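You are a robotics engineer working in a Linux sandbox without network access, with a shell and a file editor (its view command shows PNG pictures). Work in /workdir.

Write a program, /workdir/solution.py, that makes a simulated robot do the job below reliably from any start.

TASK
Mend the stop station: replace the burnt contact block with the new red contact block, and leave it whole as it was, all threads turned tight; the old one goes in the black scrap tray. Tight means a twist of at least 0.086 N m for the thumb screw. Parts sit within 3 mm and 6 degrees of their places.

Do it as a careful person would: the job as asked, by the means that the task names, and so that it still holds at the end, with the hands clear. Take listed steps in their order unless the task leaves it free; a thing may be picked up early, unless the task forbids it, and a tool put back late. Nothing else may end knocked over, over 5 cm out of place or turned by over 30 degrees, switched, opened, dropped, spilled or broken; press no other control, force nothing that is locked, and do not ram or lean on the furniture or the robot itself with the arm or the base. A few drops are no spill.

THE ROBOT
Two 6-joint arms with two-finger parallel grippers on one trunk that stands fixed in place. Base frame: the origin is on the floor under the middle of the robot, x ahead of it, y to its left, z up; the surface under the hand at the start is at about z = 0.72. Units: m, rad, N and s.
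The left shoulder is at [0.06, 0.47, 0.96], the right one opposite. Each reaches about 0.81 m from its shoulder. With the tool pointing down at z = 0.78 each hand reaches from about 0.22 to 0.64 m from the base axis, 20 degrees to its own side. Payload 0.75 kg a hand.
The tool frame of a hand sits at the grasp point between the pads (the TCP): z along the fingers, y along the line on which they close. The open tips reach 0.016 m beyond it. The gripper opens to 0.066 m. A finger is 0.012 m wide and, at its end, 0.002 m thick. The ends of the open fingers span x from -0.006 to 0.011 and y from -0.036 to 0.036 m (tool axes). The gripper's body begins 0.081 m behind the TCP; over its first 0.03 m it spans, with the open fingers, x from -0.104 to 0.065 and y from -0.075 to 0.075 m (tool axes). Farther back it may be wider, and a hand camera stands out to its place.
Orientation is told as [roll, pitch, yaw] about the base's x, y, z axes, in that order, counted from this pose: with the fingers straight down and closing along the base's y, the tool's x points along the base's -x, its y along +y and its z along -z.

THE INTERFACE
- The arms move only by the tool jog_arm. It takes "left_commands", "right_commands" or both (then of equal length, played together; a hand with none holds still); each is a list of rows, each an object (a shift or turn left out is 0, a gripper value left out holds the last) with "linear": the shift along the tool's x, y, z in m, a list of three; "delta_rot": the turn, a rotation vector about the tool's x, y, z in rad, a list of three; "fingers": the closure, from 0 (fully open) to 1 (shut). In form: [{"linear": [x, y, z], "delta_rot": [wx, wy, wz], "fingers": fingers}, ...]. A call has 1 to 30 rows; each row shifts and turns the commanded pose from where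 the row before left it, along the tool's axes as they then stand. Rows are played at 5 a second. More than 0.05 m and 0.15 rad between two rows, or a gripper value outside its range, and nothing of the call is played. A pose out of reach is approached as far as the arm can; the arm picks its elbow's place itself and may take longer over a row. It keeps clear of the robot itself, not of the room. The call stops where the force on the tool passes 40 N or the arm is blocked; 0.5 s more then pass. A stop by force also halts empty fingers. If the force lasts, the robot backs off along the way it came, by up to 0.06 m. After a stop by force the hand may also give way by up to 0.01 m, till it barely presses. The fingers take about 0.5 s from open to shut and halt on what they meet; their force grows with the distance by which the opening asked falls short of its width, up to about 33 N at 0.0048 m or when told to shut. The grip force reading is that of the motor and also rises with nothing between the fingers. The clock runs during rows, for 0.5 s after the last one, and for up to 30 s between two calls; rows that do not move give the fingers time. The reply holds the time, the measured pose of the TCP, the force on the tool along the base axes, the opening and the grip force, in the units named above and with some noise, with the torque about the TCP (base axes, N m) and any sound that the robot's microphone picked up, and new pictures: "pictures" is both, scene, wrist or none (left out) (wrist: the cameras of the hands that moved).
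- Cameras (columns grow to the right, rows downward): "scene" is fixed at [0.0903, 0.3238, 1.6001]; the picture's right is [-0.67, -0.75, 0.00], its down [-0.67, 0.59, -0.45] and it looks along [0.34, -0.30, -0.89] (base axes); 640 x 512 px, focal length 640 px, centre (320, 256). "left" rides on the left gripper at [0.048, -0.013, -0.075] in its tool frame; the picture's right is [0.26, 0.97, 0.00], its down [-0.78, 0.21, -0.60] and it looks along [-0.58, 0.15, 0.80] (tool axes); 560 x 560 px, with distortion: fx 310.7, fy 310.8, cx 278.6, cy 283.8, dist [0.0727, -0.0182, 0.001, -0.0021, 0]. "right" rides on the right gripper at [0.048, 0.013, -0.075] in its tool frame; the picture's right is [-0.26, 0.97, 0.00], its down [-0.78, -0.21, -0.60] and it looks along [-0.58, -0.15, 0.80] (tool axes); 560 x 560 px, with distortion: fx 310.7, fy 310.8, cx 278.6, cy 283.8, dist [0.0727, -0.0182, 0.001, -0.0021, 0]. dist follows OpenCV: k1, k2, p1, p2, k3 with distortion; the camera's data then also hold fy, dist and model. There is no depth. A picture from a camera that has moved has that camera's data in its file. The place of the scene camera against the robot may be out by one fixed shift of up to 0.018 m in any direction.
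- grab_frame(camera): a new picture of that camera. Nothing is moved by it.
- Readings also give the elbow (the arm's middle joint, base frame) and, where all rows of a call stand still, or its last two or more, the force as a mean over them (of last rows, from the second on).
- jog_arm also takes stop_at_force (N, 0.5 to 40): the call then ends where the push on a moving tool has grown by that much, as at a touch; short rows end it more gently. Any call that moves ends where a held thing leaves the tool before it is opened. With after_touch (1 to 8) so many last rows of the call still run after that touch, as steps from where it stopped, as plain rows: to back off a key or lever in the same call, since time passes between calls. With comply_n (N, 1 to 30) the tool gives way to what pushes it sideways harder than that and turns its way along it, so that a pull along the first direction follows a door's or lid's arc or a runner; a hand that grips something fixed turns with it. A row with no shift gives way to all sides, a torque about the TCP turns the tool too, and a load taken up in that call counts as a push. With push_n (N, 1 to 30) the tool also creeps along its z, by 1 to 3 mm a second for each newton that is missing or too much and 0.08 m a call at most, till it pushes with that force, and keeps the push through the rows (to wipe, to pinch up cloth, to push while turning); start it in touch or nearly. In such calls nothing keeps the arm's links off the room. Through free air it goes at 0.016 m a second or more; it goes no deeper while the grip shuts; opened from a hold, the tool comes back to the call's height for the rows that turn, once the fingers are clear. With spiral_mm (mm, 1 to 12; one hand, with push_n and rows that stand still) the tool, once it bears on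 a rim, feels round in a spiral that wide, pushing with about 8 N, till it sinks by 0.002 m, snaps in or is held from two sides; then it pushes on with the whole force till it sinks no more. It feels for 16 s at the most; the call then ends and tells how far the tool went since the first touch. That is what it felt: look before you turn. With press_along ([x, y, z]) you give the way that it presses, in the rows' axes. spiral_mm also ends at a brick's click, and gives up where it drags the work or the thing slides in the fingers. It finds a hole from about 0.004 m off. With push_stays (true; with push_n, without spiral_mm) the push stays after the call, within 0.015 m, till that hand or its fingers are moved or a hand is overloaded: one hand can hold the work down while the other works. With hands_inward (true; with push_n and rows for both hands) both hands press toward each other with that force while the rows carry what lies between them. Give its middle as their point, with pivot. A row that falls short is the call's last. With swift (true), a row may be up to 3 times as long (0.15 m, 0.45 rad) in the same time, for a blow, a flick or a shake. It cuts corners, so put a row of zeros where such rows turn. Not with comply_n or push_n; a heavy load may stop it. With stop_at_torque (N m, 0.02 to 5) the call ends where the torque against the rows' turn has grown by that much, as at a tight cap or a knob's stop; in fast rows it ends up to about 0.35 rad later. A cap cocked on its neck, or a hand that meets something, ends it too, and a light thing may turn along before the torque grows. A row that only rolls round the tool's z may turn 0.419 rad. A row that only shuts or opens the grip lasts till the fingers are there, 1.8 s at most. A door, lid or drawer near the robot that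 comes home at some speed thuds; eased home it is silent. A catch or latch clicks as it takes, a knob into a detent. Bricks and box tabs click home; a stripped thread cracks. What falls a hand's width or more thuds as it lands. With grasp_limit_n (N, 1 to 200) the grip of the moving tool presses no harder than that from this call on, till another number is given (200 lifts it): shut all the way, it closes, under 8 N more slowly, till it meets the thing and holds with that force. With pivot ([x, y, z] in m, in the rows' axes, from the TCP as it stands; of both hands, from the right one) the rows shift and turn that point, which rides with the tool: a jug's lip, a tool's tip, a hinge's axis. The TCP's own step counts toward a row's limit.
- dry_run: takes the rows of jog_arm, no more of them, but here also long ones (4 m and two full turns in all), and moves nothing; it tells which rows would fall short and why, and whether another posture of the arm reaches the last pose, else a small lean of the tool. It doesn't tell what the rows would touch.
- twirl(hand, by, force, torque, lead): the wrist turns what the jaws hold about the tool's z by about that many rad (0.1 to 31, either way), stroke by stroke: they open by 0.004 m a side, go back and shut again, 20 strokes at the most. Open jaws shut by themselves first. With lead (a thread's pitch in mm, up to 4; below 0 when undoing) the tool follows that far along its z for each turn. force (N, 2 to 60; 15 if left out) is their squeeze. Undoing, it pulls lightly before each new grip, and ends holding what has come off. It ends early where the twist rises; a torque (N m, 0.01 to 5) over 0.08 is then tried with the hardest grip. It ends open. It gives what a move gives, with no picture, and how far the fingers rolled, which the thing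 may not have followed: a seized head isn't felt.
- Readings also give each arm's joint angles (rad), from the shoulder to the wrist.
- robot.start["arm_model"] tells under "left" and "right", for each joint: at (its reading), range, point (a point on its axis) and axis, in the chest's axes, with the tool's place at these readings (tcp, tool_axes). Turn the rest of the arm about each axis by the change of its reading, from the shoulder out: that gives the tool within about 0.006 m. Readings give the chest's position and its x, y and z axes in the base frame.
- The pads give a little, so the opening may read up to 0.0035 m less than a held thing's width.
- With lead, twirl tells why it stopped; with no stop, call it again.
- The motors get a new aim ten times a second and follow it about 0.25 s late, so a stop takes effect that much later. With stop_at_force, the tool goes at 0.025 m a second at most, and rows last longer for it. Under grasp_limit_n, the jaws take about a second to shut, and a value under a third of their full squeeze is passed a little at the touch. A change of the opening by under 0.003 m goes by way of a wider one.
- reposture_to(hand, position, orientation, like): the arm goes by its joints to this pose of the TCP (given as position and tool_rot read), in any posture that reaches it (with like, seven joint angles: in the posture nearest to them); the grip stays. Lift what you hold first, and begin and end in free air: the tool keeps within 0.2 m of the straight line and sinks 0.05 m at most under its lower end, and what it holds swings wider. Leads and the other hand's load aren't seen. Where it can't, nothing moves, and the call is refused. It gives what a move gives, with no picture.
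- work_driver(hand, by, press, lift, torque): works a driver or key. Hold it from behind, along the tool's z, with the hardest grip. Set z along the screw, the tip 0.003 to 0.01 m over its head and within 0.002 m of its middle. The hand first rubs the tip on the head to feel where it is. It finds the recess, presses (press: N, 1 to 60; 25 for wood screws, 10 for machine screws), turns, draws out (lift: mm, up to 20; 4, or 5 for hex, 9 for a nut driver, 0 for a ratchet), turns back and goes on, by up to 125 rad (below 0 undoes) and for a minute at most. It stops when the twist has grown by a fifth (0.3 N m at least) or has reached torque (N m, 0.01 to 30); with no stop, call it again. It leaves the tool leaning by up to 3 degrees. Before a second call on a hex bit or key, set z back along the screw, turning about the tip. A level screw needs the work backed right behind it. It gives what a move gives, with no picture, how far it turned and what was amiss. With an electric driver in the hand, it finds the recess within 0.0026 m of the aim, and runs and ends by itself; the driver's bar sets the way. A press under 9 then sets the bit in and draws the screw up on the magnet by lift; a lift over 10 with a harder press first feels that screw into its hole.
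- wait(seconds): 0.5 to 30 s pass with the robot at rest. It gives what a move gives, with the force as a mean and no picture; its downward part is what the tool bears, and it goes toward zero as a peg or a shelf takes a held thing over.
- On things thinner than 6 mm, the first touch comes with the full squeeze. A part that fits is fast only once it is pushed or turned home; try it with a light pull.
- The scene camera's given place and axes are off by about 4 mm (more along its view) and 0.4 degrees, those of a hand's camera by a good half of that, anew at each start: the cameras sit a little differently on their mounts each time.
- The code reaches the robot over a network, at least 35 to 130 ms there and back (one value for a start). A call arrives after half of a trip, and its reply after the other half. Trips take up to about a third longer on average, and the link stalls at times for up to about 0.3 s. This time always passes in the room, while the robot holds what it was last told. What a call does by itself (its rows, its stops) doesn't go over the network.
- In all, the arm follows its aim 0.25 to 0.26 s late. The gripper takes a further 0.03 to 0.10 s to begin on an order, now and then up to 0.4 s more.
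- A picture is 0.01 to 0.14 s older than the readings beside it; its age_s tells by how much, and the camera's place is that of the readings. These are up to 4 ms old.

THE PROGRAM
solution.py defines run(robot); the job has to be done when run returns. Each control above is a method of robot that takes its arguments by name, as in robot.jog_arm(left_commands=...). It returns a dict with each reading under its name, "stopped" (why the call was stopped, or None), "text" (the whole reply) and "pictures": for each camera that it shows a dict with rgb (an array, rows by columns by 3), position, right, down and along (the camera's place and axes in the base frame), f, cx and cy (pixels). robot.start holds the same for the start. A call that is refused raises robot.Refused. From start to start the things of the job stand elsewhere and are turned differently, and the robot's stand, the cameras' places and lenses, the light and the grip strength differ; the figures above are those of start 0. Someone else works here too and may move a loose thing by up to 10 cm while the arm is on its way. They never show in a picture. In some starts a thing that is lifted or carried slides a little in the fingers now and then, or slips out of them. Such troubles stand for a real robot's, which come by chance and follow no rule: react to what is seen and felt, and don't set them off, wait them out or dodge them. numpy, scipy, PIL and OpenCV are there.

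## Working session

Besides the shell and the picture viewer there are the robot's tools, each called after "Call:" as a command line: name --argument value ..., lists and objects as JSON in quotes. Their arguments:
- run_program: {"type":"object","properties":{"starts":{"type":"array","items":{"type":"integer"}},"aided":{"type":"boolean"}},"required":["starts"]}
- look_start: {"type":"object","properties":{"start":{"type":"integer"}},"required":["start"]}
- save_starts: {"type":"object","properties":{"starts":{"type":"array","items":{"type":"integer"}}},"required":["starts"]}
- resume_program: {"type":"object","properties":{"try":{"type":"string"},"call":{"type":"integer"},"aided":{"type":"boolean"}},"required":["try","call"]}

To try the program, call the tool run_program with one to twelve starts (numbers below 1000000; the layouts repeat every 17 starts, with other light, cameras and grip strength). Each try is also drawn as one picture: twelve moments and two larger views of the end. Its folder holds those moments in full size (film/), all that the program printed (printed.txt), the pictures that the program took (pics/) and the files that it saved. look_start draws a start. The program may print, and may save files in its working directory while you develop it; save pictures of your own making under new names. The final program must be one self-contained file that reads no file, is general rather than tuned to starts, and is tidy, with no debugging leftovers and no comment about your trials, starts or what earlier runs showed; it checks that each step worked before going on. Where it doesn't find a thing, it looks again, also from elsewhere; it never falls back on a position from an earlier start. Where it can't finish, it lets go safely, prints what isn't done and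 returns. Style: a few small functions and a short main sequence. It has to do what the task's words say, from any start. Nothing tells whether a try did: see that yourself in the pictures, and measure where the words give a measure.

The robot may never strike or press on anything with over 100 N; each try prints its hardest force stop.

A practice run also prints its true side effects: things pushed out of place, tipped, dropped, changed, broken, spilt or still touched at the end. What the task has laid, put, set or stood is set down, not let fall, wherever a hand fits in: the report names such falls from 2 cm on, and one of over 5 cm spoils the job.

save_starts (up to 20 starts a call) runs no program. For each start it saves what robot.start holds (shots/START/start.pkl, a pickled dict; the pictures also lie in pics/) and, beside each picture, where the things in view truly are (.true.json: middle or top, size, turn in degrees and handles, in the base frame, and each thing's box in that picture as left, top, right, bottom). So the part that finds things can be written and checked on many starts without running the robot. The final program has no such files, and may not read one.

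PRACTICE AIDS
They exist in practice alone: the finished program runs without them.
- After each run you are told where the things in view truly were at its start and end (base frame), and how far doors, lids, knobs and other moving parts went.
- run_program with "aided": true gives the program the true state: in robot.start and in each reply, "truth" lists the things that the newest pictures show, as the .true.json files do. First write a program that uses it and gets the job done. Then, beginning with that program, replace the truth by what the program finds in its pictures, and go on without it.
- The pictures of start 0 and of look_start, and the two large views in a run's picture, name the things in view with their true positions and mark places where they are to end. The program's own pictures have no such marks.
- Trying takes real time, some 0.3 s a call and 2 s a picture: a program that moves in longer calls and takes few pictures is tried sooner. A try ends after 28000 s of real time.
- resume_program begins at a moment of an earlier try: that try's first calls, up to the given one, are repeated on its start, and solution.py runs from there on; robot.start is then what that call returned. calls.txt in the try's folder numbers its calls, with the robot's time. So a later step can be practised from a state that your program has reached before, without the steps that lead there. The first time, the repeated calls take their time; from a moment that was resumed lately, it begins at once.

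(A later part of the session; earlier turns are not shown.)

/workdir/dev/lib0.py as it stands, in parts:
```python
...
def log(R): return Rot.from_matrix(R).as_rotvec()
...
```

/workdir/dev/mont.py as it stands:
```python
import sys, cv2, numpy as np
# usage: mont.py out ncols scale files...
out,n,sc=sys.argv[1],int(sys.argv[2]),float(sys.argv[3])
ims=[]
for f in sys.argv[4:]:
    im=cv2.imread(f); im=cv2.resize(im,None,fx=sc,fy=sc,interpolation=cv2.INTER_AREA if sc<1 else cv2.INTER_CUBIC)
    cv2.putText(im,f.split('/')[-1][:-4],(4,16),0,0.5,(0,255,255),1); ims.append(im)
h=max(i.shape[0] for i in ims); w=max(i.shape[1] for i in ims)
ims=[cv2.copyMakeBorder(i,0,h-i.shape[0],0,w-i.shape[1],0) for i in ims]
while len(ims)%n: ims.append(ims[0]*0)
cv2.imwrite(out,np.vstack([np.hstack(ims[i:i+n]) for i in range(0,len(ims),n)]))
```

Call:
run_program --starts '[8]' --aided true

```text
start 8: the program ran to its end; ended at 84 s after 40 calls; force stops 0; side effects: none; picture: runs/004_start8/film.png
truly, at the start (base frame, m): stop station base middle [0.465, 0.118, 0.741], turned -109.0 degrees; stop station lid middle [0.462, 0.109, 0.764], turned -109.0 degrees; red contact block middle [0.346, -0.083, 0.735], turned 132.0 degrees; red button head middle [0.479, 0.157, 0.789], turned -109.0 degrees; green button head middle [0.462, 0.109, 0.784], turned -109.0 degrees; blue button head middle [0.446, 0.062, 0.784], turned -109.0 degrees; thumb screw middle [0.469, 0.208, 0.762], turned -109.0 degrees; thumb screw middle [0.518, 0.191, 0.762], turned -109.0 degrees; thumb screw middle [0.406, 0.028, 0.762], turned -109.0 degrees; thumb screw middle [0.455, 0.011, 0.762], turned -109.0 degrees; black scrap tray top [0.464, -0.085, 0.724], turned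 -74.0 degrees; black scrap tray middle [0.464, -0.085, 0.732], turned -74.0 degrees; screw stand middle [0.47, 0.295, 0.744], turned -90.0 degrees; flash button middle [0.642, 0.01, 0.772], slid to -0.0 (shut 0.0, open 0.004); tester lid clamp middle [0.721, -0.118, 0.817], turned to 90.0 degrees (shut 0.0, open 90.0); test button middle [0.642, 0.06, 0.772], slid to -0.0 (shut 0.0, open 0.004)
truly, at the end (base frame, m): stop station base middle [0.465, 0.118, 0.741], turned -109.0 degrees; stop station lid middle [0.462, 0.109, 0.764], turned -109.0 degrees; red contact block middle [0.346, -0.083, 0.735], turned 132.0 degrees; red button head middle [0.479, 0.157, 0.789], turned -109.0 degrees; green button head middle [0.462, 0.109, 0.784], turned -109.0 degrees; blue button head middle [0.446, 0.062, 0.784], turned -109.0 degrees; thumb screw middle [0.469, 0.208, 0.762], turned -109.0 degrees; thumb screw middle [0.518, 0.191, 0.762], turned -109.0 degrees; thumb screw middle [0.406, 0.028, 0.762], turned -109.0 degrees; thumb screw middle [0.455, 0.011, 0.762], turned -109.0 degrees; black scrap tray top [0.464, -0.085, 0.724], turned -74.0 degrees; screw stand middle [0.47, 0.295, 0.744], turned -90.0 degrees; small white cup middle [0.63, 0.45, 0.759], turned -90.0 degrees; black scrap tray middle [0.464, -0.085, 0.732], turned -74.0 degrees; battery pack middle [0.67, 0.35, 0.731], turned -80.0 degrees; circuit board middle [0.63, 0.23, 0.729], turned -86.0 degrees
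truly, parts that move: flash button slides from 0 (shut) to 4 (open) mm: -0 at the start, -0 to -0 on the way, -0 at the end; tester lid clamp turns from 0 (shut) to 90 (open) degrees: 90 at the start, 90 to 90 on the way, 90 at the end; test button slides from 0 (shut) to 4 (open) mm: -0 at the start, -0 to -0 on the way, -0 at the end
0.15, 0.78, 1.57) t 25.5 p [ 0.435  -0.0226  0.7966] p-cmd mm [21.8 10.2 16.6] rot-cmd deg [-2.   -5.07 -0.24] F [-0.1 -0.8  3.5] T [0.13 0.26 0.01] gap 0.0663 stop None
(0, -0.1, 0.86, 1.57) t 27.3 p [0.4457 0.0306 0.8602] p-cmd mm [16.3 16.2  0.2] rot-cmd deg [-0.6  -4.22  0.12] F [ 14.2 -16.1  -2.9] T [-0.13 -0.3  -0.01] gap 0.0663 stop None
(0, 0.096, 0.86, 0) t 31.0 p [0.5071 0.2152 0.8616] p-cmd mm [13.8 15.4  1.6] rot-cmd deg [-1.27 -3.68 -0.02] F [13.5 -7.8 -2.6] T [ 0.08 -0.03 -0.01] gap 0.0663 stop None
(-0.026, 0.096, 0.83, 0) t 32.3 p [0.4865 0.2238 0.8288] p-cmd mm [17.8 15.6 -1.2] rot-cmd deg [-1.45 -3.86  0.09] F [12.1 -6.5 -4.1] T [0.03 0.26 0.03] gap 0.0663 stop None
(0.026, 0.096, 0.83, 0) t 33.6 p [0.5316 0.2035 0.8452] p-cmd mm [13.8 12.2 15.2] rot-cmd deg [-1.92 -5.04 -0.09] F [-11.1   6.6   0.8] T [-0.12 -0.27  0.02] gap 0.0663 stop None
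(0, 0.15, 0.83, -1.57) t 37.2 p [0.5268 0.2643 0.8312] p-cmd mm [16.  13.5  1.2] rot-cmd deg [-1.57 -3.7   0.05] F [12.7 -6.9 -4. ] T [0.01 0.3  0.05] gap 0.0663 stop None
(0, 0.2, 0.83, -1.57) t 38.5 p [0.5433 0.3138 0.8296] p-cmd mm [16.2 15.7 -0.4] rot-cmd deg [-1.57 -3.7   0.05] F [10.4 -2.7 -4.1] T [ 0.14  0.14 -0.04] gap 0.0663 stop None
(0, 0, 0.95, 0) t 58.5 p [ 0.4131 -0.0244  0.9648] p-cmd mm [ -48.9 -133.4   14.8] rot-cmd deg [-0.26  0.14  5.48] F [-7.  -9.7 -0.9] T [ 0.21 -0.11  0.02] gap 0.0662 stop None
(0, 0, 0.9, 0) t 59.5 p [ 0.4117 -0.0237  0.9613] p-cmd mm [ -50.3 -132.7   61.3] rot-cmd deg [ -5.32 -17.97   5.68] F [2.9 2.1 3.5] T [-0.29  0.14  0.  ] gap 0.0662 stop None
(-0.026, -0.096, 0.83, 0) t 61.4 p [ 0.3893 -0.1196  0.8803] p-cmd mm [ -16.9 -146.3   50.3] rot-cmd deg [ -6.01 -16.58   5.7 ] F [ 8.4 11.  -2.2] T [-0.17  0.17 -0.13] gap 0.0662 stop None
(0.026, -0.096, 0.83, 0) t 62.7 p [ 0.436  -0.131   0.9049] p-cmd mm [ -19.3 -140.8   74.9] rot-cmd deg [ -5.18 -17.36   5.41] F [-7.7 -8.7 -1.6] T [ 0.18 -0.21  0.1 ] gap 0.0662 stop None
(-0.026, 0.096, 0.83, 0) t 64.5 p [0.4341 0.0171 0.8878] p-cmd mm [ -34.6 -191.1   57.8] rot-cmd deg [ -5.56 -17.01   5.68] F [-6.6 -9.4  0.7] T [ 0.15 -0.11  0.07] gap 0.0662 stop None
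(0.026, 0.096, 0.83, 0) t 65.4 p [0.4378 0.0176 0.8914] p-cmd mm [ -80.  -173.7   61.4] rot-cmd deg [ -4.93 -17.55   5.52] F [-0.2  0.4  1.3] T [ 0.01 -0.02 -0.02] gap 0.0662 stop None
(0, 0, 0.9, 0) t 67.4 p [ 0.3707 -0.0676  0.9391] p-cmd mm [ -91.3 -176.6   39.1] rot-cmd deg [ -6.16 -16.65   5.57] F [ 8.4 14.3  0.5] T [-0.2   0.19 -0.09] gap 0.0662 stop None
```

```bash
cd /workdir; cat > tmp/reach.py <<'E'
import json, numpy as np
SL=np.array([0.06,0.47]); SR=np.array([0.06,-0.47])
for i in range(17):
    T={}
    for c in ['scene','left','right']:
        for t in json.load(open(f'shots/{i}/pics/000_{c}.true.json'))['things']:
            T[t['name']]=t
    l=T['stop station lid']; a=np.radians(l['yaw']); c=np.array(l['centre'][:2]); u=np.array([np.cos(a),np.sin(a)]); v=np.array([-u[1],u[0]])
    def d(p): p=np.array(p[:2]); return '%3d/%3d'%(1000*np.linalg.norm(p-SL),1000*np.linalg.norm(p-SR))
    t=T['black scrap tray']
    print('%2d'%i,'screws',*[d(c+u*x+v*y) for x in(-.095,.095) for y in (-.026,.026)],'| R G B',d(c-.05*u),d(c),d(c+.05*u),'| new',d(T['red contact block']['centre']),'tray',d(t.get('top',t.get('centre'))),'stand',d(T['screw stand']['centre']))
E
python3 tmp/reach.py; cut -c1-200 runs/004_start8/printed.txt | head -14;  ls runs/004_start8/pics | grep png | tr '\n' ' '; python3 -c "
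import pickle
L=pickle.load(open('runs/004_start8/log.pkl','rb'))
for r in L:
    if len(r['text'].split('\n'))>19: print([l for l in r['text'].split('\n') if not l.startswith(('left_','right_','chest'))])"|cut -c1-400 | head -30
```

```text
 0 screws 374/812 426/814 443/622 487/625 | R G B 409/768 423/718 443/668 | new 563/553 tray 647/586 stand 381/890
 1 screws 400/664 421/697 583/528 597/569 | R G B 452/646 499/610 546/577 | new 569/668 tray 711/474 stand 424/800
 2 screws 488/691 539/689 552/502 598/499 | R G B 522/645 537/595 555/545 | new 664/420 tray 737/485 stand 453/756
 3 screws 433/744 456/786 612/650 628/698 | R G B 484/740 530/715 577/692 | new 378/729 tray 692/595 stand 445/867
 4 screws 534/623 586/612 576/443 625/426 | R G B 564/573 573/525 585/477 | new 494/681 tray 722/394 stand 414/733
 5 screws 338/746 378/764 488/569 516/592 | R G B 388/713 425/666 465/620 | new 436/588 tray 592/632 stand 367/936
 6 screws 464/879 515/874 454/691 505/684 | R G B 480/831 475/782 475/732 | new 520/623 tray 633/675 stand 416/957
 7 screws 324/747 361/767 482/574 507/600 | R G B 375/716 414/670 455/626 | new 591/465 tray 537/697 stand 381/890
 8 screws 485/790 536/803 561/606 606/622 | R G B 522/753 540/704 561/656 | new 622/481 tray 686/558 stand 445/867
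 9 screws 456/615 489/635 619/443 644/472 | R G B 508/584 549/539 592/495 | new 660/524 tray 752/464 stand 414/733
10 screws 478/619 496/657 662/506 675/552 | R G B 529/608 576/578 625/551 | new 719/318 tray 746/443 stand 414/733
11 screws 457/722 503/739 578/544 614/566 | R G B 503/688 533/641 565/595 | new 654/496 tray 728/543 stand 467/824
12 screws 412/773 462/782 507/586 548/598 | R G B 453/733 475/684 501/635 | new 589/525 tray 700/542 stand 400/845
13 screws 399/746 442/766 536/573 569/599 | R G B 448/714 481/669 518/625 | new 517/747 tray 671/633 stand 428/912
14 screws 415/691 452/713 569/521 596/550 | R G B 466/661 504/617 545/573 | new 509/796 tray 671/601 stand 445/867
15 screws 412/770 461/778 505/582 546/593 | R G B 452/729 473/680 499/631 | new 327/844 tray 638/693 stand 428/912
16 screws 475/685 517/706 612/513 645/541 | R G B 524/654 558/609 594/565 | new 621/455 tray 740/448 stand 453/756
(0, 0, 0.95, 0) t 4.4 p [0.4621 0.1113 0.9492] p-cmd mm [ 0.1  2.3 -0.8] rot-cmd deg [ 0.07 -0.15  0.32] F [-12.3  12.1  -3.1] T [-0.26 -0.13  0.06] gap 0.0663 stop None
(0, 0, 0.9, 0) t 5.9 p [0.4608 0.1084 0.9131] p-cmd mm [-1.2 -0.6 13.1] rot-cmd deg [-1.86 -5.06  0.01] F [-10.6   7.4  -0.3] T [-0.06 -0.26  0.04] gap 0.0663 stop None
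(0.0, 0, 0.87, 0) t 7.2 p [0.4621 0.1067 0.8772] p-cmd mm [ 0.1 -2.3  7.2] rot-cmd deg [-1.25 -4.3  -0.04] F [10.2 -9.7  0.7] T [ 0.07  0.27 -0.03] gap 0.0663 stop None
(-0.06, 0, 0.86, 0) t 8.7 p [0.4067 0.1288 0.8583] p-cmd mm [ 1.4  0.3 -1.7] rot-cmd deg [-0.88 -4.12 -0.18] F [ 9.5 -9.4 -3. ] T [0.15 0.18 0.  ] gap 0.0663 stop None
(-0.1, 0, 0.8, 0) t 10.2 p [0.3812 0.1403 0.8079] p-cmd mm [13.8 -1.3  7.9] rot-cmd deg [-2.16 -5.07  0.19] F [ 1.2 -0.7  4.1] T [0.15 0.24 0.08] gap 0.0663 stop None
(-0.1, 0, 0.76, 0) t 11.5 p [0.3818 0.1394 0.7666] p-cmd mm [14.4 -2.2  6.6] rot-cmd deg [-1.91 -4.86  0.08] F [-3.1  2.9  3.4] T [0.16 0.19 0.03] gap 0.0663 stop None
(-0.08, 0.08, 0.76, 0) t 13.0 p [0.4235 0.21   0.7588] p-cmd mm [11.1 -0.7 -1.2] rot-cmd deg [-1.29 -4.1   0.04] F [ 7.9 -5.9 -5.7] T [ 0.22  0.16 -0.07] gap 0.0663 stop None
(-0.08, -0.08, 0.76, 0) t 15.0 p [0.3707 0.0551 0.7676] p-cmd mm [10.4 -4.3  7.6] rot-cmd deg [-1.77 -4.96 -0.08] F [-6.5  9.6  1.9] T [-0.25 -0.06  0.02] gap 0.0663 stop None
(-0.08, -0.08, 0.85, 0) t 16.6 p [0.363  0.0625 0.8427] p-cmd mm [ 2.7  3.1 -7.3] rot-cmd deg [-0.31 -4.25  0.13] F [ 1.2 -0.9 -6.2] T [-0.15 -0.24 -0.08] gap 0.0663 stop None
(-0.026, -0.096, 0.83, 0) t 17.9 p [0.4119 0.0246 0.84  ] p-cmd mm [ 5.7 -2.1 10. ] rot-cmd deg [-1.61 -5.02 -0.02] F [-10.6  12.7   1. ] T [-0.14 -0.23 -0.03] gap 0.0663 stop None
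(0.026, -0.096, 0.83, 0) t 19.3 p [0.4626 0.006  0.8455] p-cmd mm [ 7.3 -3.8 15.5] rot-cmd deg [-1.48 -5.01  0.1 ] F [-8.3  9.2  0.7] T [-0.11 -0.23  0.02] gap 0.0663 stop None
(0.026, -0.096, 0.83, 1.57) t 23.1 p [0.4597 0.009  0.8363] p-cmd mm [ 4.4 -0.8  6.3] rot-cmd deg [-0.67 -4.2  -0.28] F [ 7.6 -8.6 -1.3] T [0.19 0.08 0.04] gap 0.0663 stop None
(0, -0.15, 0.83, 1.57) t 24.3 p [ 0.4321 -0.0202  0.8428] p-cmd mm [18.9 12.6 12.8] rot-cmd deg [-1.79 -4.78 -0.36] F [-1.8  2.8  1.6] T [-0.26 -0.06 -0.04] gap 0.0663 stop None
(0, -0.15, 0.78, 1.57) t 25.5 p [ 0.435  -0.0226  0.7966] p-cmd mm [21.8 10.2 16.6] rot-cmd deg [-2.   -5.07 -0.24] F [-0.1 -0.8  3.5] T [0.13 0.26 0.01] gap 0.0663 stop None
000_left.png 000_right.png 000_scene.png 002_left.png 003_left.png 005_left.png 006_left.png 007_left.png 008_left.png 010_left.png 011_left.png 012_left.png 014_left.png 015_left.png 016_left.png 018_left.png 019_left.png 020_left.png 021_left.png 023_left.png 024_left.png 025_left.png 027_left.png 028_left.png 030_left.png 031_left.png 033_left.png 034_left.png 037_right.png 039_right.png 040_right.png 041_right.png 042_right.png 044_right.png 045_right.png 046_right.png 048_right.png 049_right.png 050_right.png 052_right.png ['t: 2.5', "right joints allow a turn about the tool's z of: [2.618, -3.491]"]
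['t: 4.4', "left joints allow a turn about the tool's z of: [3.316, -2.618]"]
['t: 5.9', 'left hand out of reach, approached as far as the arm can: row 3 (row 3: the arm is stretched; short by 0.011 m and 0.087 rad)', "left joints allow a turn about the tool's z of: [3.316, -2.618]"]
['t: 7.2', "left joints allow a turn about the tool's z of: [3.316, -2.618]"]
['t: 8.7', "left joints allow a turn about the tool's z of: [3.491, -2.443]"]
['t: 10.2', "left joints allow a turn about the tool's z of: [3.491, -2.443]"]
['t: 11.5', "left joints allow a turn about the tool's z of: [3.491, -2.443]"]
['t: 13.0', "left joints allow a turn about the tool's z of: [3.316, -2.618]"]
['t: 15.0', "left joints allow a turn about the tool's z of: [3.665, -2.269]"]
['t: 16.6', "left joints allow a turn about the tool's z of: [3.665, -2.269]"]
['t: 17.9', "left joints allow a turn about the tool's z of: [3.665, -2.443]"]
['t: 19.3', "left joints allow a turn about the tool's z of: [3.491, -2.443]"]
['t: 23.1', "left joints allow a turn about the tool's z of: [5.061, -0.873]"]
['t: 24.3', 'left hand out of reach, approached as far as the arm can: row 2 (row 2: joint 2 at its end (1 is at the shoulder); short by 0.021 m and 0.0 rad)', "left joints allow a turn about the tool's z of: [5.236, -0.873]"]
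['t: 25.5', "left joints allow a turn about the tool's z of: [5.236, -0.873]"]
['t: 27.3', "left joints allow a turn about the tool's z of: [5.061, -0.873]"]
['t: 31.0', "left joints allow a turn about the tool's z of: [3.142, -2.793]"]
['t: 32.3', "left joints allow a turn about the tool's z of: [3.142, -2.793]"]
['t: 33.6', "left joints allow a turn about the tool's z of: [3.142, -2.793]"]
['t: 37.2', "left joints allow a turn about the tool's z of: [1.571, -4.538]"]
['t: 38.5', "left joints allow a turn about the tool's z of: [1.396, -4.538]"]
['t: 42.5', "left joints allow a turn about the tool's z of: [3.316, -2.618]"]
['t: 44.0', "left joints allow a turn about the tool's z of: [3.316, -2.618]"]
['t: 47.6', "left joints allow a turn about the tool's z of: [1.745, -4.189]"]
['t: 49.1', "left joints allow a turn about the tool's z of: [1.571, -4.363]"]
['t: 52.7', "left joints allow a turn about the tool's z of: [3.316, -2.618]"]
['t: 55.0', "left joints allow a turn about the tool's z of: [3.142, -2.793]"]
['t: 58.5', 'right hand out of reach, approached as far as the arm can: row 13 (row 13: the arm is stretched; short by 0.028 m and 0.017 rad)', "right joints allow a turn about the tool's z of: [1.92, -4.189]"]
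['t: 59.5', 'right hand out of reach, approached as far as the arm can: row 1 (row 1: the arm is stretched; short by 0.012 m and 0.087 rad)', "right joints allow a turn about the tool's z of: [1.92, -4.189]"]
['t: 61.4', "right joints allow a turn about the tool's z of: [1.571, -4.363]"]
```

```bash
cd /workdir; P=runs/004_start8/pics; python3 dev/mont.py tmp/m.png 3 1 $P/007_left.png $P/008_left.png $P/010_left.png $P/011_left.png $P/014_left.png $P/019_left.png;  python3 dev/mont.py tmp/m2.png 3 1 $P/023_left.png $P/028_left.png $P/033_left.png $P/048_right.png $P/049_right.png $P/052_right.png
```

```text
(no output)
```

View /workdir/tmp/m.png

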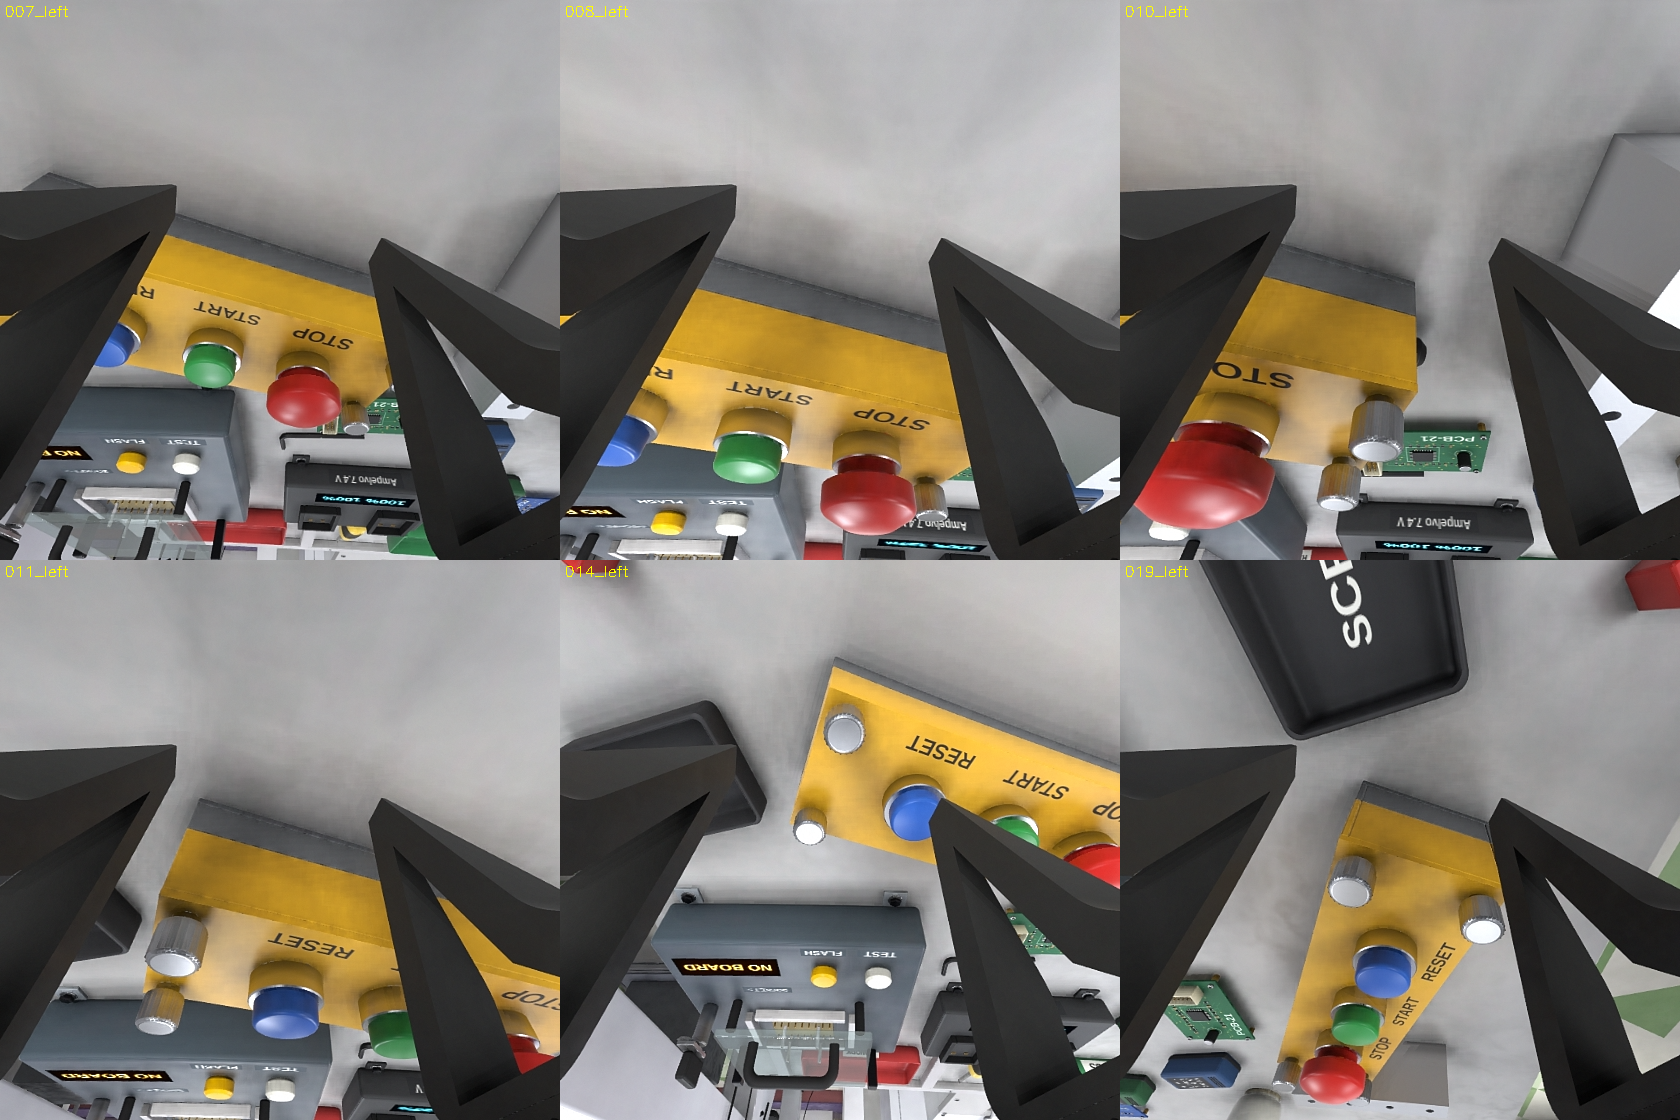

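View /workdir/tmp/m2.png

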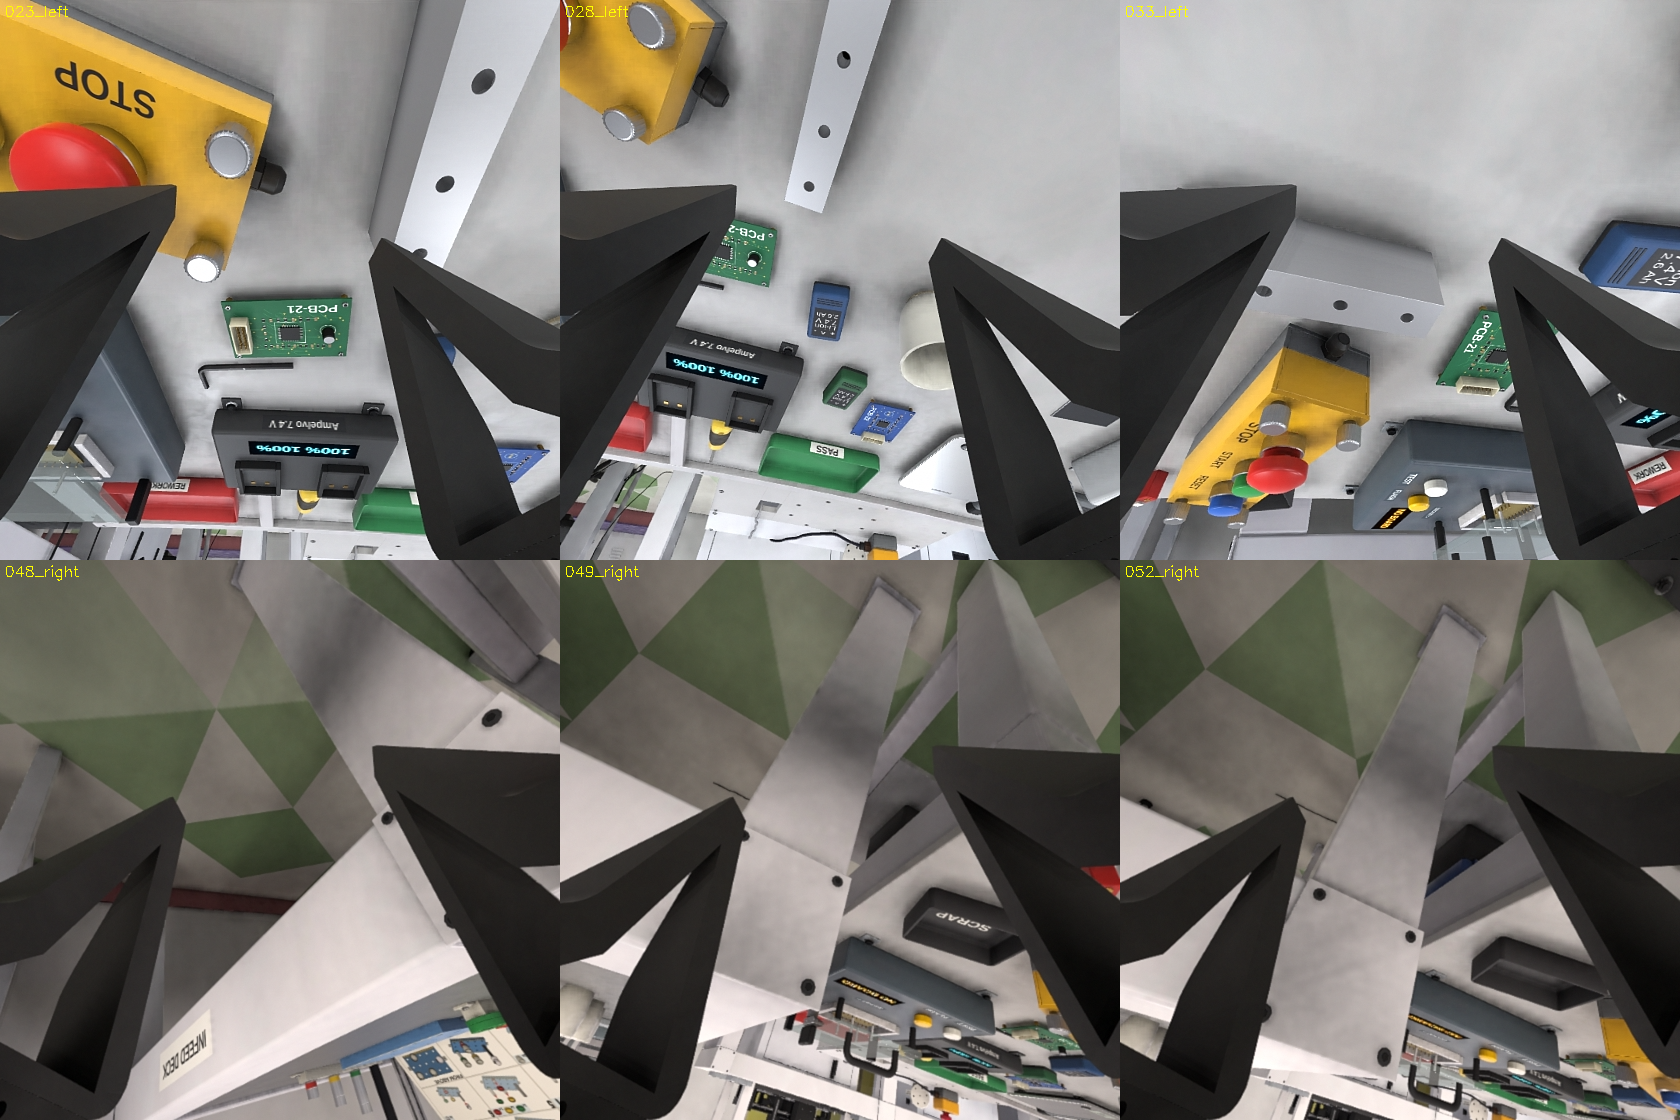

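```bash
cd /workdir; cat > dev/crop.py <<'E'
import sys, cv2, numpy as np
# crop.py out ncols scale file:x0,y0,x1,y1 ...
out,n,sc=sys.argv[1],int(sys.argv[2]),float(sys.argv[3])
ims=[]
for a in sys.argv[4:]:
    f,b=a.split(':'); x0,y0,x1,y1=map(int,b.split(','))
    im=cv2.resize(cv2.imread(f)[y0:y1,x0:x1],None,fx=sc,fy=sc,interpolation=cv2.INTER_CUBIC)
    st=10 if sc>=4 else 20 if sc>=2 else 50
    for x in range((x0//st+1)*st,x1,st):
        X=int((x-x0+.5)*sc); cv2.line(im,(X,0),(X,5),(0,255,255)); 
        if x%(2*st)==0: cv2.putText(im,str(x),(X-12,16),0,0.38,(0,255,255))
    for y in range((y0//st+1)*st,y1,st):
        Y=int((y-y0+.5)*sc); cv2.line(im,(0,Y),(5,Y),(0,255,255)); 
        if y%(2*st)==0: cv2.putText(im,str(y),(7,Y+4),0,0.38,(0,255,255))
    ims.append(im)
h=max(i.shape[0] for i in ims); w=max(i.shape[1] for i in ims)
ims=[cv2.copyMakeBorder(i,0,h-i.shape[0]+2,0,w-i.shape[1]+2,0) for i in ims]
while len(ims)%n: ims.append(ims[0]*0)
cv2.imwrite(out,np.vstack([np.hstack(ims[i:i+n]) for i in range(0,len(ims),n)]))
E
P=runs/004_start8/pics; python3 dev/crop.py tmp/m.png 3 5 $P/028_left.png:100,160,200,260 $P/028_left.png:340,220,440,320 runs/003_start0/pics/013_left.png:235,185,335,285 $P/010_left.png:215,375,315,475 $P/023_left.png:180,105,280,205 $P/023_left.png:155,215,255,315
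python3 - <<'E'
import pickle, json, numpy as np
from scipy.spatial.transform import Rotation as Rot
np.set_printoptions(precision=4,suppress=True)
R0=np.diag([-1.,1,-1]); S=[]
for i in range(17):
    s=pickle.load(open(f'shots/{i}/start.pkl','rb'))
    if i<6:
      for h in ['left','right']:
        R=Rot.from_euler('xyz',s[h+'_tool_rot']).as_matrix()@R0; p=np.array(s[h+'_position']); c=s['pictures'][h]
        print(i,h,R.T@(c['position']-p),R.T@c['right'],R.T@c['along'],c['f'],c['fy'],c['cx'],c['cy'],c['dist'])
    T=json.load(open(f'shots/{i}/pics/000_scene.true.json'))['things']
    l=[t for t in T if t['name']=='stop station lid'][0]; a=np.radians(l['yaw']); u=np.array([np.cos(a),np.sin(a)]); v=np.array([-u[1],u[0]])
    for t in T:
        if t['name']=='thumb screw' or 'red button' in t['name']:
            d=np.array(t['centre'][:2])-l['centre'][:2]; S.append([abs(d@u),abs(d@v)])
S=np.array(S); print(S[S[:,0]>.07].mean(0),S[S[:,0]<.07].mean(0))
E
```

```text
0 left [ 0.0486 -0.0124 -0.0746] [ 0.2579  0.9661 -0.0004] [-0.5773  0.1544  0.8018] 310.7 310.8 278.6 283.8 [ 0.0727 -0.0182  0.001  -0.0021  0.    ]
0 right [ 0.0482  0.0112 -0.0741] [-0.2543  0.9672 -0.0007] [-0.579  -0.1517  0.8011] 310.7 310.8 278.6 283.8 [ 0.0727 -0.0182  0.001  -0.0021  0.    ]
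1 left [ 0.0486 -0.0127 -0.0744] [0.2554 0.9668 0.    ] [-0.577   0.1525  0.8023] 310.7 310.8 278.6 283.8 [ 0.0727 -0.0182  0.001  -0.0021  0.    ]
1 right [ 0.0472  0.0115 -0.0741] [-0.2569  0.9664  0.0018] [-0.5771 -0.1549  0.8019] 310.7 310.8 278.6 283.8 [ 0.0727 -0.0182  0.001  -0.0021  0.    ]
2 left [ 0.0475 -0.0135 -0.0745] [ 0.2566  0.9665 -0.0008] [-0.5784  0.1543  0.8009] 310.7 310.8 278.6 283.8 [ 0.0727 -0.0182  0.001  -0.0021  0.    ]
2 right [ 0.0463  0.0134 -0.0742] [-0.2543  0.9671 -0.0003] [-0.578  -0.1518  0.8017] 310.7 310.8 278.6 283.8 [ 0.0727 -0.0182  0.001  -0.0021  0.    ]
3 left [ 0.0477 -0.0134 -0.0747] [0.2554 0.9669 0.0018] [-0.5763  0.1506  0.8032] 310.7 310.8 278.6 283.8 [ 0.0727 -0.0182  0.001  -0.0021  0.    ]
3 right [ 0.0465  0.0125 -0.0741] [-0.2549  0.9669  0.0008] [-0.5772 -0.1527  0.8023] 310.7 310.8 278.6 283.8 [ 0.0727 -0.0182  0.001  -0.0021  0.    ]
4 left [ 0.0483 -0.0131 -0.0748] [ 0.2566  0.9666 -0.0002] [-0.5771  0.1534  0.8023] 310.7 310.8 278.6 283.8 [ 0.0727 -0.0182  0.001  -0.0021  0.    ]
4 right [ 0.0469  0.012  -0.0745] [-0.2557  0.9668  0.0001] [-0.5769 -0.1527  0.8025] 310.7 310.8 278.6 283.8 [ 0.0727 -0.0182  0.001  -0.0021  0.    ]
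5 left [ 0.0471 -0.0137 -0.075 ] [ 0.2568  0.9664 -0.0004] [-0.5752  0.1532  0.8035] 310.7 310.8 278.6 283.8 [ 0.0727 -0.0182  0.001  -0.0021  0.    ]
5 right [ 0.0468  0.0131 -0.0743] [-0.2558  0.9667  0.0004] [-0.5758 -0.1526  0.8032] 310.7 310.8 278.6 283.8 [ 0.0727 -0.0182  0.001  -0.0021  0.    ]
[0.095  0.0259] [0.0501 0.0005]
```

View /workdir/tmp/m.png

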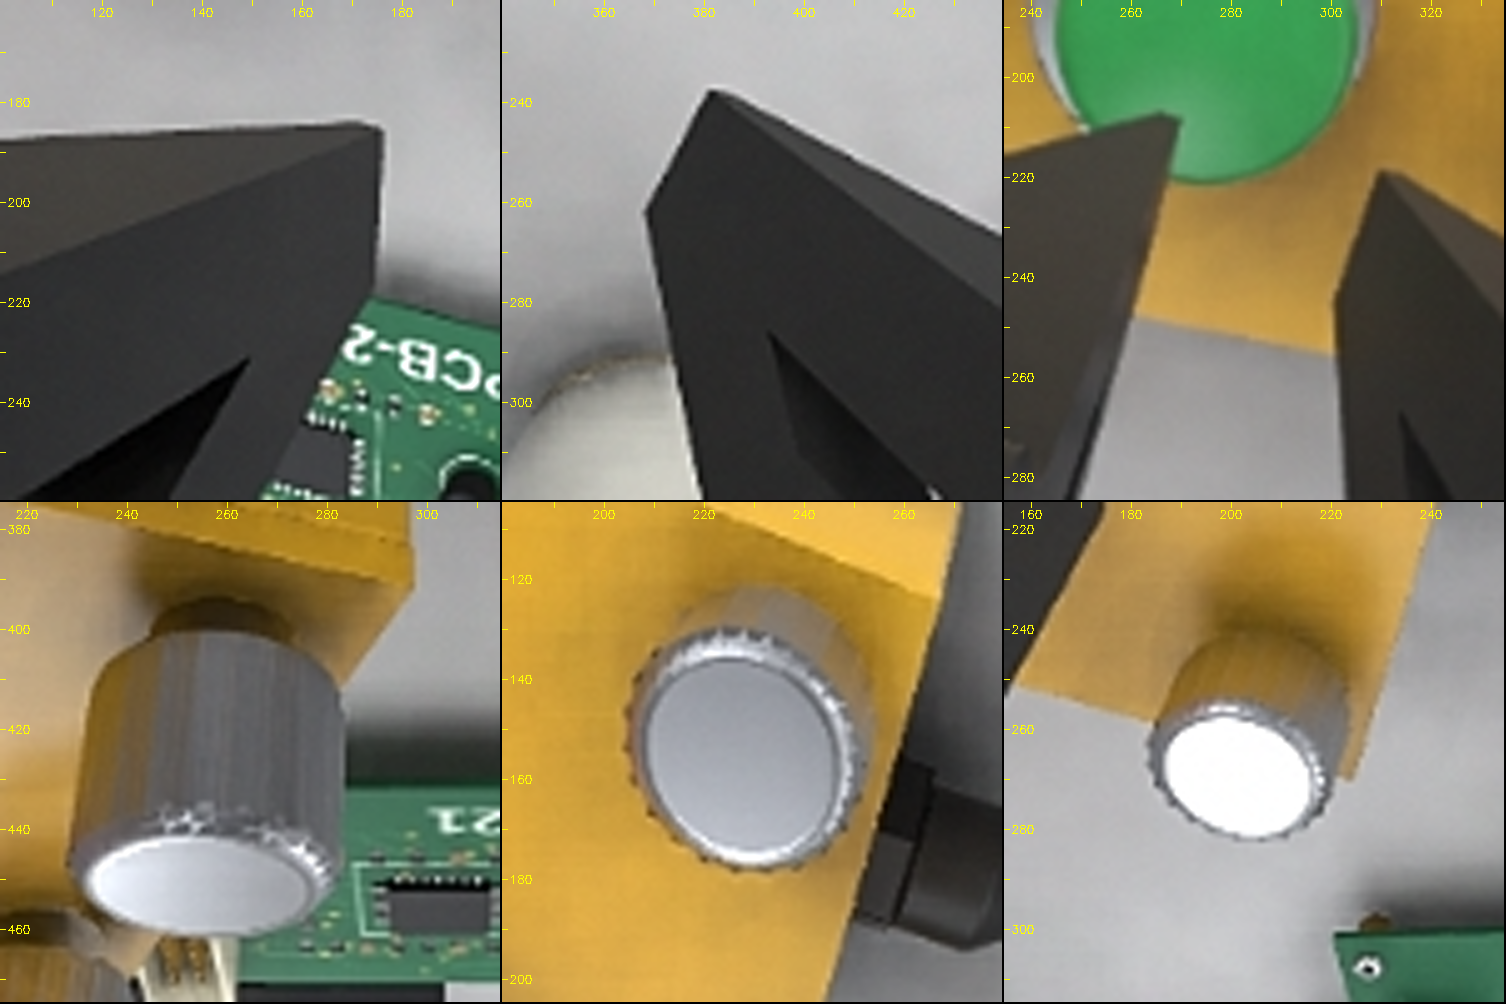

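```bash
cd /workdir; cat > dev/vis0.py <<'E'
import numpy as np, cv2, pickle, json
from scipy.spatial.transform import Rotation as Rot
np.set_printoptions(precision=4, suppress=True, linewidth=200)
R0=np.diag([-1.,1,-1])
def rot(v): return Rot.from_rotvec(v).as_matrix()
def log(R): return Rot.from_matrix(R).as_rotvec()
def pose(R=np.eye(3),p=(0,0,0)):
    T=np.eye(4); T[:3,:3]=R; T[:3,3]=p; return T
def inv(T): return pose(T[:3,:3].T,-T[:3,:3].T@T[:3,3])
def app(T,P): return np.asarray(P)@T[:3,:3].T+T[:3,3]
def tool(r,h): return pose(Rot.from_euler('xyz',r[h+'_tool_rot']).as_matrix()@R0,r[h+'_position'])
class View:
    def __init__(s,pic):
        s.rgb=pic['rgb'].astype(np.float32)
        s.T=pose(Rot.from_matrix(np.column_stack([pic['right'],pic['down'],pic['along']])).as_matrix(),pic['position'])
        s.K=np.array([[pic['f'],0,pic['cx']],[0,pic.get('fy',pic['f']),pic['cy']],[0,0,1.]])
        s.dist=np.array(pic.get('dist',np.zeros(5)),float)
    def pix(s,C):
        x,y=C[...,0]/C[...,2],C[...,1]/C[...,2]; r=np.minimum(x*x+y*y,3); k1,k2,p1,p2,k3=s.dist
        g=1+r*(k1+r*(k2+r*k3))
        return np.stack([s.K[0,0]*(x*g+2*p1*x*y+p2*(r+2*x*x))+s.K[0,2], s.K[1,1]*(y*g+2*p2*x*y+p1*(r+2*y*y))+s.K[1,2]],-1)
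    def project(s,P): return s.pix(app(inv(s.T),P))
    def rays(s,uv):
        n=cv2.undistortPointsIter(np.array(uv,float).reshape(-1,1,2),s.K,s.dist,None,None,(3,30,1e-6))[:,0]
        return np.c_[n,np.ones(len(n))]@s.T[:3,:3].T
    def hit(s,uv,k,val):
        d=s.rays(uv); o=s.T[:3,3]
        return o+d*((val-o[k])/d[:,k])[:,None]
E
cat > tmp/f1.py <<'E'
exec(open('dev/vis0.py').read())
L=pickle.load(open('runs/004_start8/log.pkl','rb'))
r=[r for r in L if 'left' in r.get('pictures',{})][5]
v=View(r['pictures']['left']); v.T=inv(tool(r,'left'))@v.T; print(v.T[:3,3])
print(v.hit([(176.3,185.7),(175,219),(148,258),(100,215),(0,255),(55,400),(15,515)],1,-.033))
print(v.hit([(381.5,237.3),(368.2,261.5),(380,319),(439,281),(425,510),(559,372)],1,.033))
E
python3 tmp/f1.py
```

```text
[ 0.0472 -0.013  -0.0746]
[[ 0.0101 -0.033   0.0133]
 [-0.0009 -0.033   0.0143]
 [ 0.0004 -0.033  -0.0102]
 [ 0.0217 -0.033  -0.0315]
 [ 0.0262 -0.033  -0.0498]
 [ 0.0003 -0.033  -0.0478]
 [-0.009  -0.033  -0.0582]]
[[ 0.0079  0.033   0.0187]
 [-0.0023  0.033   0.0191]
 [-0.0073  0.033  -0.0053]
 [ 0.0159  0.033  -0.0167]
 [-0.0153  0.033  -0.0504]
 [ 0.0225  0.033  -0.0463]]
```

```bash
cd /workdir; cat >> dev/vis0.py <<'E'
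from scipy.ndimage import map_coordinates, gaussian_filter1d
from scipy.optimize import least_squares
def feature(v,name):
    r,g,b=v.rgb[...,0],v.rgb[...,1],v.rgb[...,2]
    if name=='dark': return np.clip(110-v.rgb.max(2),0,None)
    if name=='yellow': return np.clip(np.minimum(r-b,1.5*(g-b)),0,None)
    if name=='red': return np.clip(r-1.4*g,0,None)
    if name=='green': return np.clip(np.minimum(g-r,1.5*(g-b)),0,None)
    if name=='blue': return np.clip(b-r,0,None)
def search(F,uv,n,reach,thr=8):
    t=np.arange(-reach-3,reach+3.01,0.5); tan=n[:,::-1]*[1,-1]
    prof=0
    for k in (-1,0,1):
        q=uv[:,None]+k*tan[:,None]+t[None,:,None]*n[:,None]
        prof=prof+map_coordinates(F,[q[...,1],q[...,0]],order=1,mode='nearest')/3
    d=-2*gaussian_filter1d(prof,1.6,axis=1,order=1,mode='nearest')
    w=d*np.exp(-0.5*(t/(reach))**2); w[:,:6]=0; w[:,-6:]=0
    k=np.clip(w.argmax(1),6,len(t)-7); i=np.arange(len(uv))
    for _ in range(2): k=k+np.argmax([d[i,k-1],d[i,k],d[i,k+1]],0)-1
    a,b,c=d[i,k-1],d[i,k],d[i,k+1]
    off=t[k]+0.25*np.clip((a-c)/np.minimum(a-2*b+c,-1e-6),-2,2)
    return off,b>thr
E
cat > tmp/f2.py <<'E'
exec(open('dev/vis0.py').read())
views=[]
for i in range(17):
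    s=pickle.load(open(f'shots/{i}/start.pkl','rb'))
    for h in ['left','right']:
        v=View(s['pictures'][h]); v.T=inv(tool(s,h))@v.T; v.F=feature(v,'dark'); v.h=h; v.gap=0.066; views.append(v)
def model(g,gap):
    xa,xb,za,zb,sb,cx,cy,th=g
    out=[]
    for s in (-1,1):
        y=s*gap/2
        A=np.array([xa,y,za]);B=np.array([xb,y,zb]);A2=A+[0,s*th,0]
        for p,q,ts in [(A,B,np.linspace(.15,.85,8)),(B,B+[-sb,0,-0.025],np.linspace(.1,1,8)),(A2+[cx,s*cy,-0.025],A2,np.linspace(0,.9,8))]:
            for t in ts: out.append([p+t*(q-p),p+(t+s*0.01)*(q-p)])
    return np.array(out)
g=np.array([.009,-.0016,.016,.016,.003,.006,.008,.002]); g0=g.copy(); X=np.zeros((len(views),6))
def proj(v,x,P): return v.pix(app(inv(pose(v.T[:3,:3]@rot(x[3:]),v.T[:3,3]+x[:3])),P))
for reach in [14,10,6,4,3,3]:
    C=[]
    for v,x in zip(views,X):
        q=proj(v,x,model(g,v.gap)); d=q[:,1]-q[:,0]; d/=np.linalg.norm(d,axis=1)[:,None]; n=np.c_[-d[:,1],d[:,0]]
        off,ok=search(v.F,q[:,0],n,reach); C.append((q[:,0]+off[:,None]*n,n,ok))
    def res(z):
        g=z[:8]*1e-3; X=z[8:].reshape(-1,6)*1e-3; M=model(g,.066)[:,0]
        return np.concatenate([((proj(v,x,M)-c[0])*c[1]).sum(1)*c[2]/0.3 for v,x,c in zip(views,X,C)]+[(X/[.004,.004,.004,.006,.006,.006]).ravel(),(g-g0)/0.01])
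    o=least_squares(res,np.r_[g,X.ravel()]*1e3,loss='soft_l1',max_nfev=10); g=o.x[:8]*1e-3; X=o.x[8:].reshape(-1,6)*1e-3
    print(reach,g*1e3,np.median(abs(o.fun))*.3,np.mean([c[2].mean() for c in C]))
print(X[0::2].mean(0)*1e3,X[0::2].std(0)*1e3); print(X[1::2].mean(0)*1e3,X[1::2].std(0)*1e3)
Pc=np.array([v.T[:3,3] for v in views]); print('given',Pc[0::2].mean(0),Pc[0::2].std(0)*1e3,Pc[1::2].mean(0),Pc[1::2].std(0)*1e3)
Pc+=X[:,:3]; print('fitted',Pc[0::2].mean(0),Pc[0::2].std(0)*1e3,Pc[1::2].mean(0),Pc[1::2].std(0)*1e3)
print(np.c_[X*1e3][:8])
ims=[]
for k in (0,3):
    v=views[k]; im=cv2.resize(v.rgb[150:350,80:480,::-1],None,fx=2,fy=2)
    for p in proj(v,X[k],model(g,.066)[:,0]): cv2.circle(im,tuple(((p-[80,150]+.5)*2).astype(int)),1,(0,0,255),-1)
    ims.append(im)
cv2.imwrite('tmp/m.png',np.hstack(ims))
E
time python3 tmp/f2.py
```

```text
14 [ 7.4386 -1.7307 16.3178 16.3349  4.6947  5.5136  9.0855  3.1307] 0.3977076438975219 0.9227941176470589
10 [ 7.5107 -1.6957 16.3908 16.3895  4.9286  5.5126  9.2758  3.0341] 0.2399256250538963 0.9430147058823529
6 [ 7.6936 -1.6865 16.3719 16.3633  4.9334  5.3354  9.8604  2.4325] 0.20134376505823956 0.9381127450980392
4 [ 9.2065 -1.5671 16.5992 16.6186  4.5337  5.8767  7.956  -2.9063] 0.13131509049879939 0.9375
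3 [ 8.69   -1.8033 16.7851 16.8659  4.3584  6.0257  7.8008 -1.7275] 0.11926508122972253 0.8909313725490197
3 [ 7.5559 -2.0941 16.8359 16.9126  4.2344  6.6404  5.7499  1.5091] 0.11286896861343064 0.9178921568627452
[ -0.0588   3.4518  -0.3554   4.4    -22.4293  -7.9624] [1.7313 0.8769 1.9474 5.5704 6.7316 3.0118]
[ 0.02   -2.0503  0.2837  2.2605 15.4774 10.4453] [1.7587 1.462  2.0215 3.8225 7.3152 8.0262]
given [ 0.0479 -0.013  -0.0746] [0.6571 0.5918 0.1355] [ 0.0471  0.0124 -0.0743] [0.7002 0.8821 0.1892]
fitted [ 0.0478 -0.0096 -0.0749] [1.6889 0.8106 2.008 ] [ 0.0472  0.0103 -0.074 ] [1.5635 1.5192 2.1279]
[[ -1.3637   1.572   -0.751   -0.987  -30.6092  -5.4729]
 [  0.0328   1.5663   2.051    8.1331  11.6064   8.4291]
 [ -2.4546   2.1588  -0.5296   2.275  -26.4873 -11.0363]
 [  1.0931  -2.0634  -0.5467   3.6717  12.1018   4.9766]
 [ -0.3577   4.3592  -1.3298   1.3815 -20.5164  -8.1914]
 [  1.063   -4.4437  -0.7848   0.8561  11.4153   2.4633]
 [  1.6376   3.1289  -2.505    9.5936 -28.4717 -11.0714]
 [  0.8683  -3.6166   1.1621   9.0145  20.52     7.4957]][ WARN:0@62.333] global loadsave.cpp:1063 imwrite_ Unsupported depth image for selected encoder is fallbacked to CV_8U.

real	1m3.290s
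user	0m42.364s
sys	0m25.088s
```

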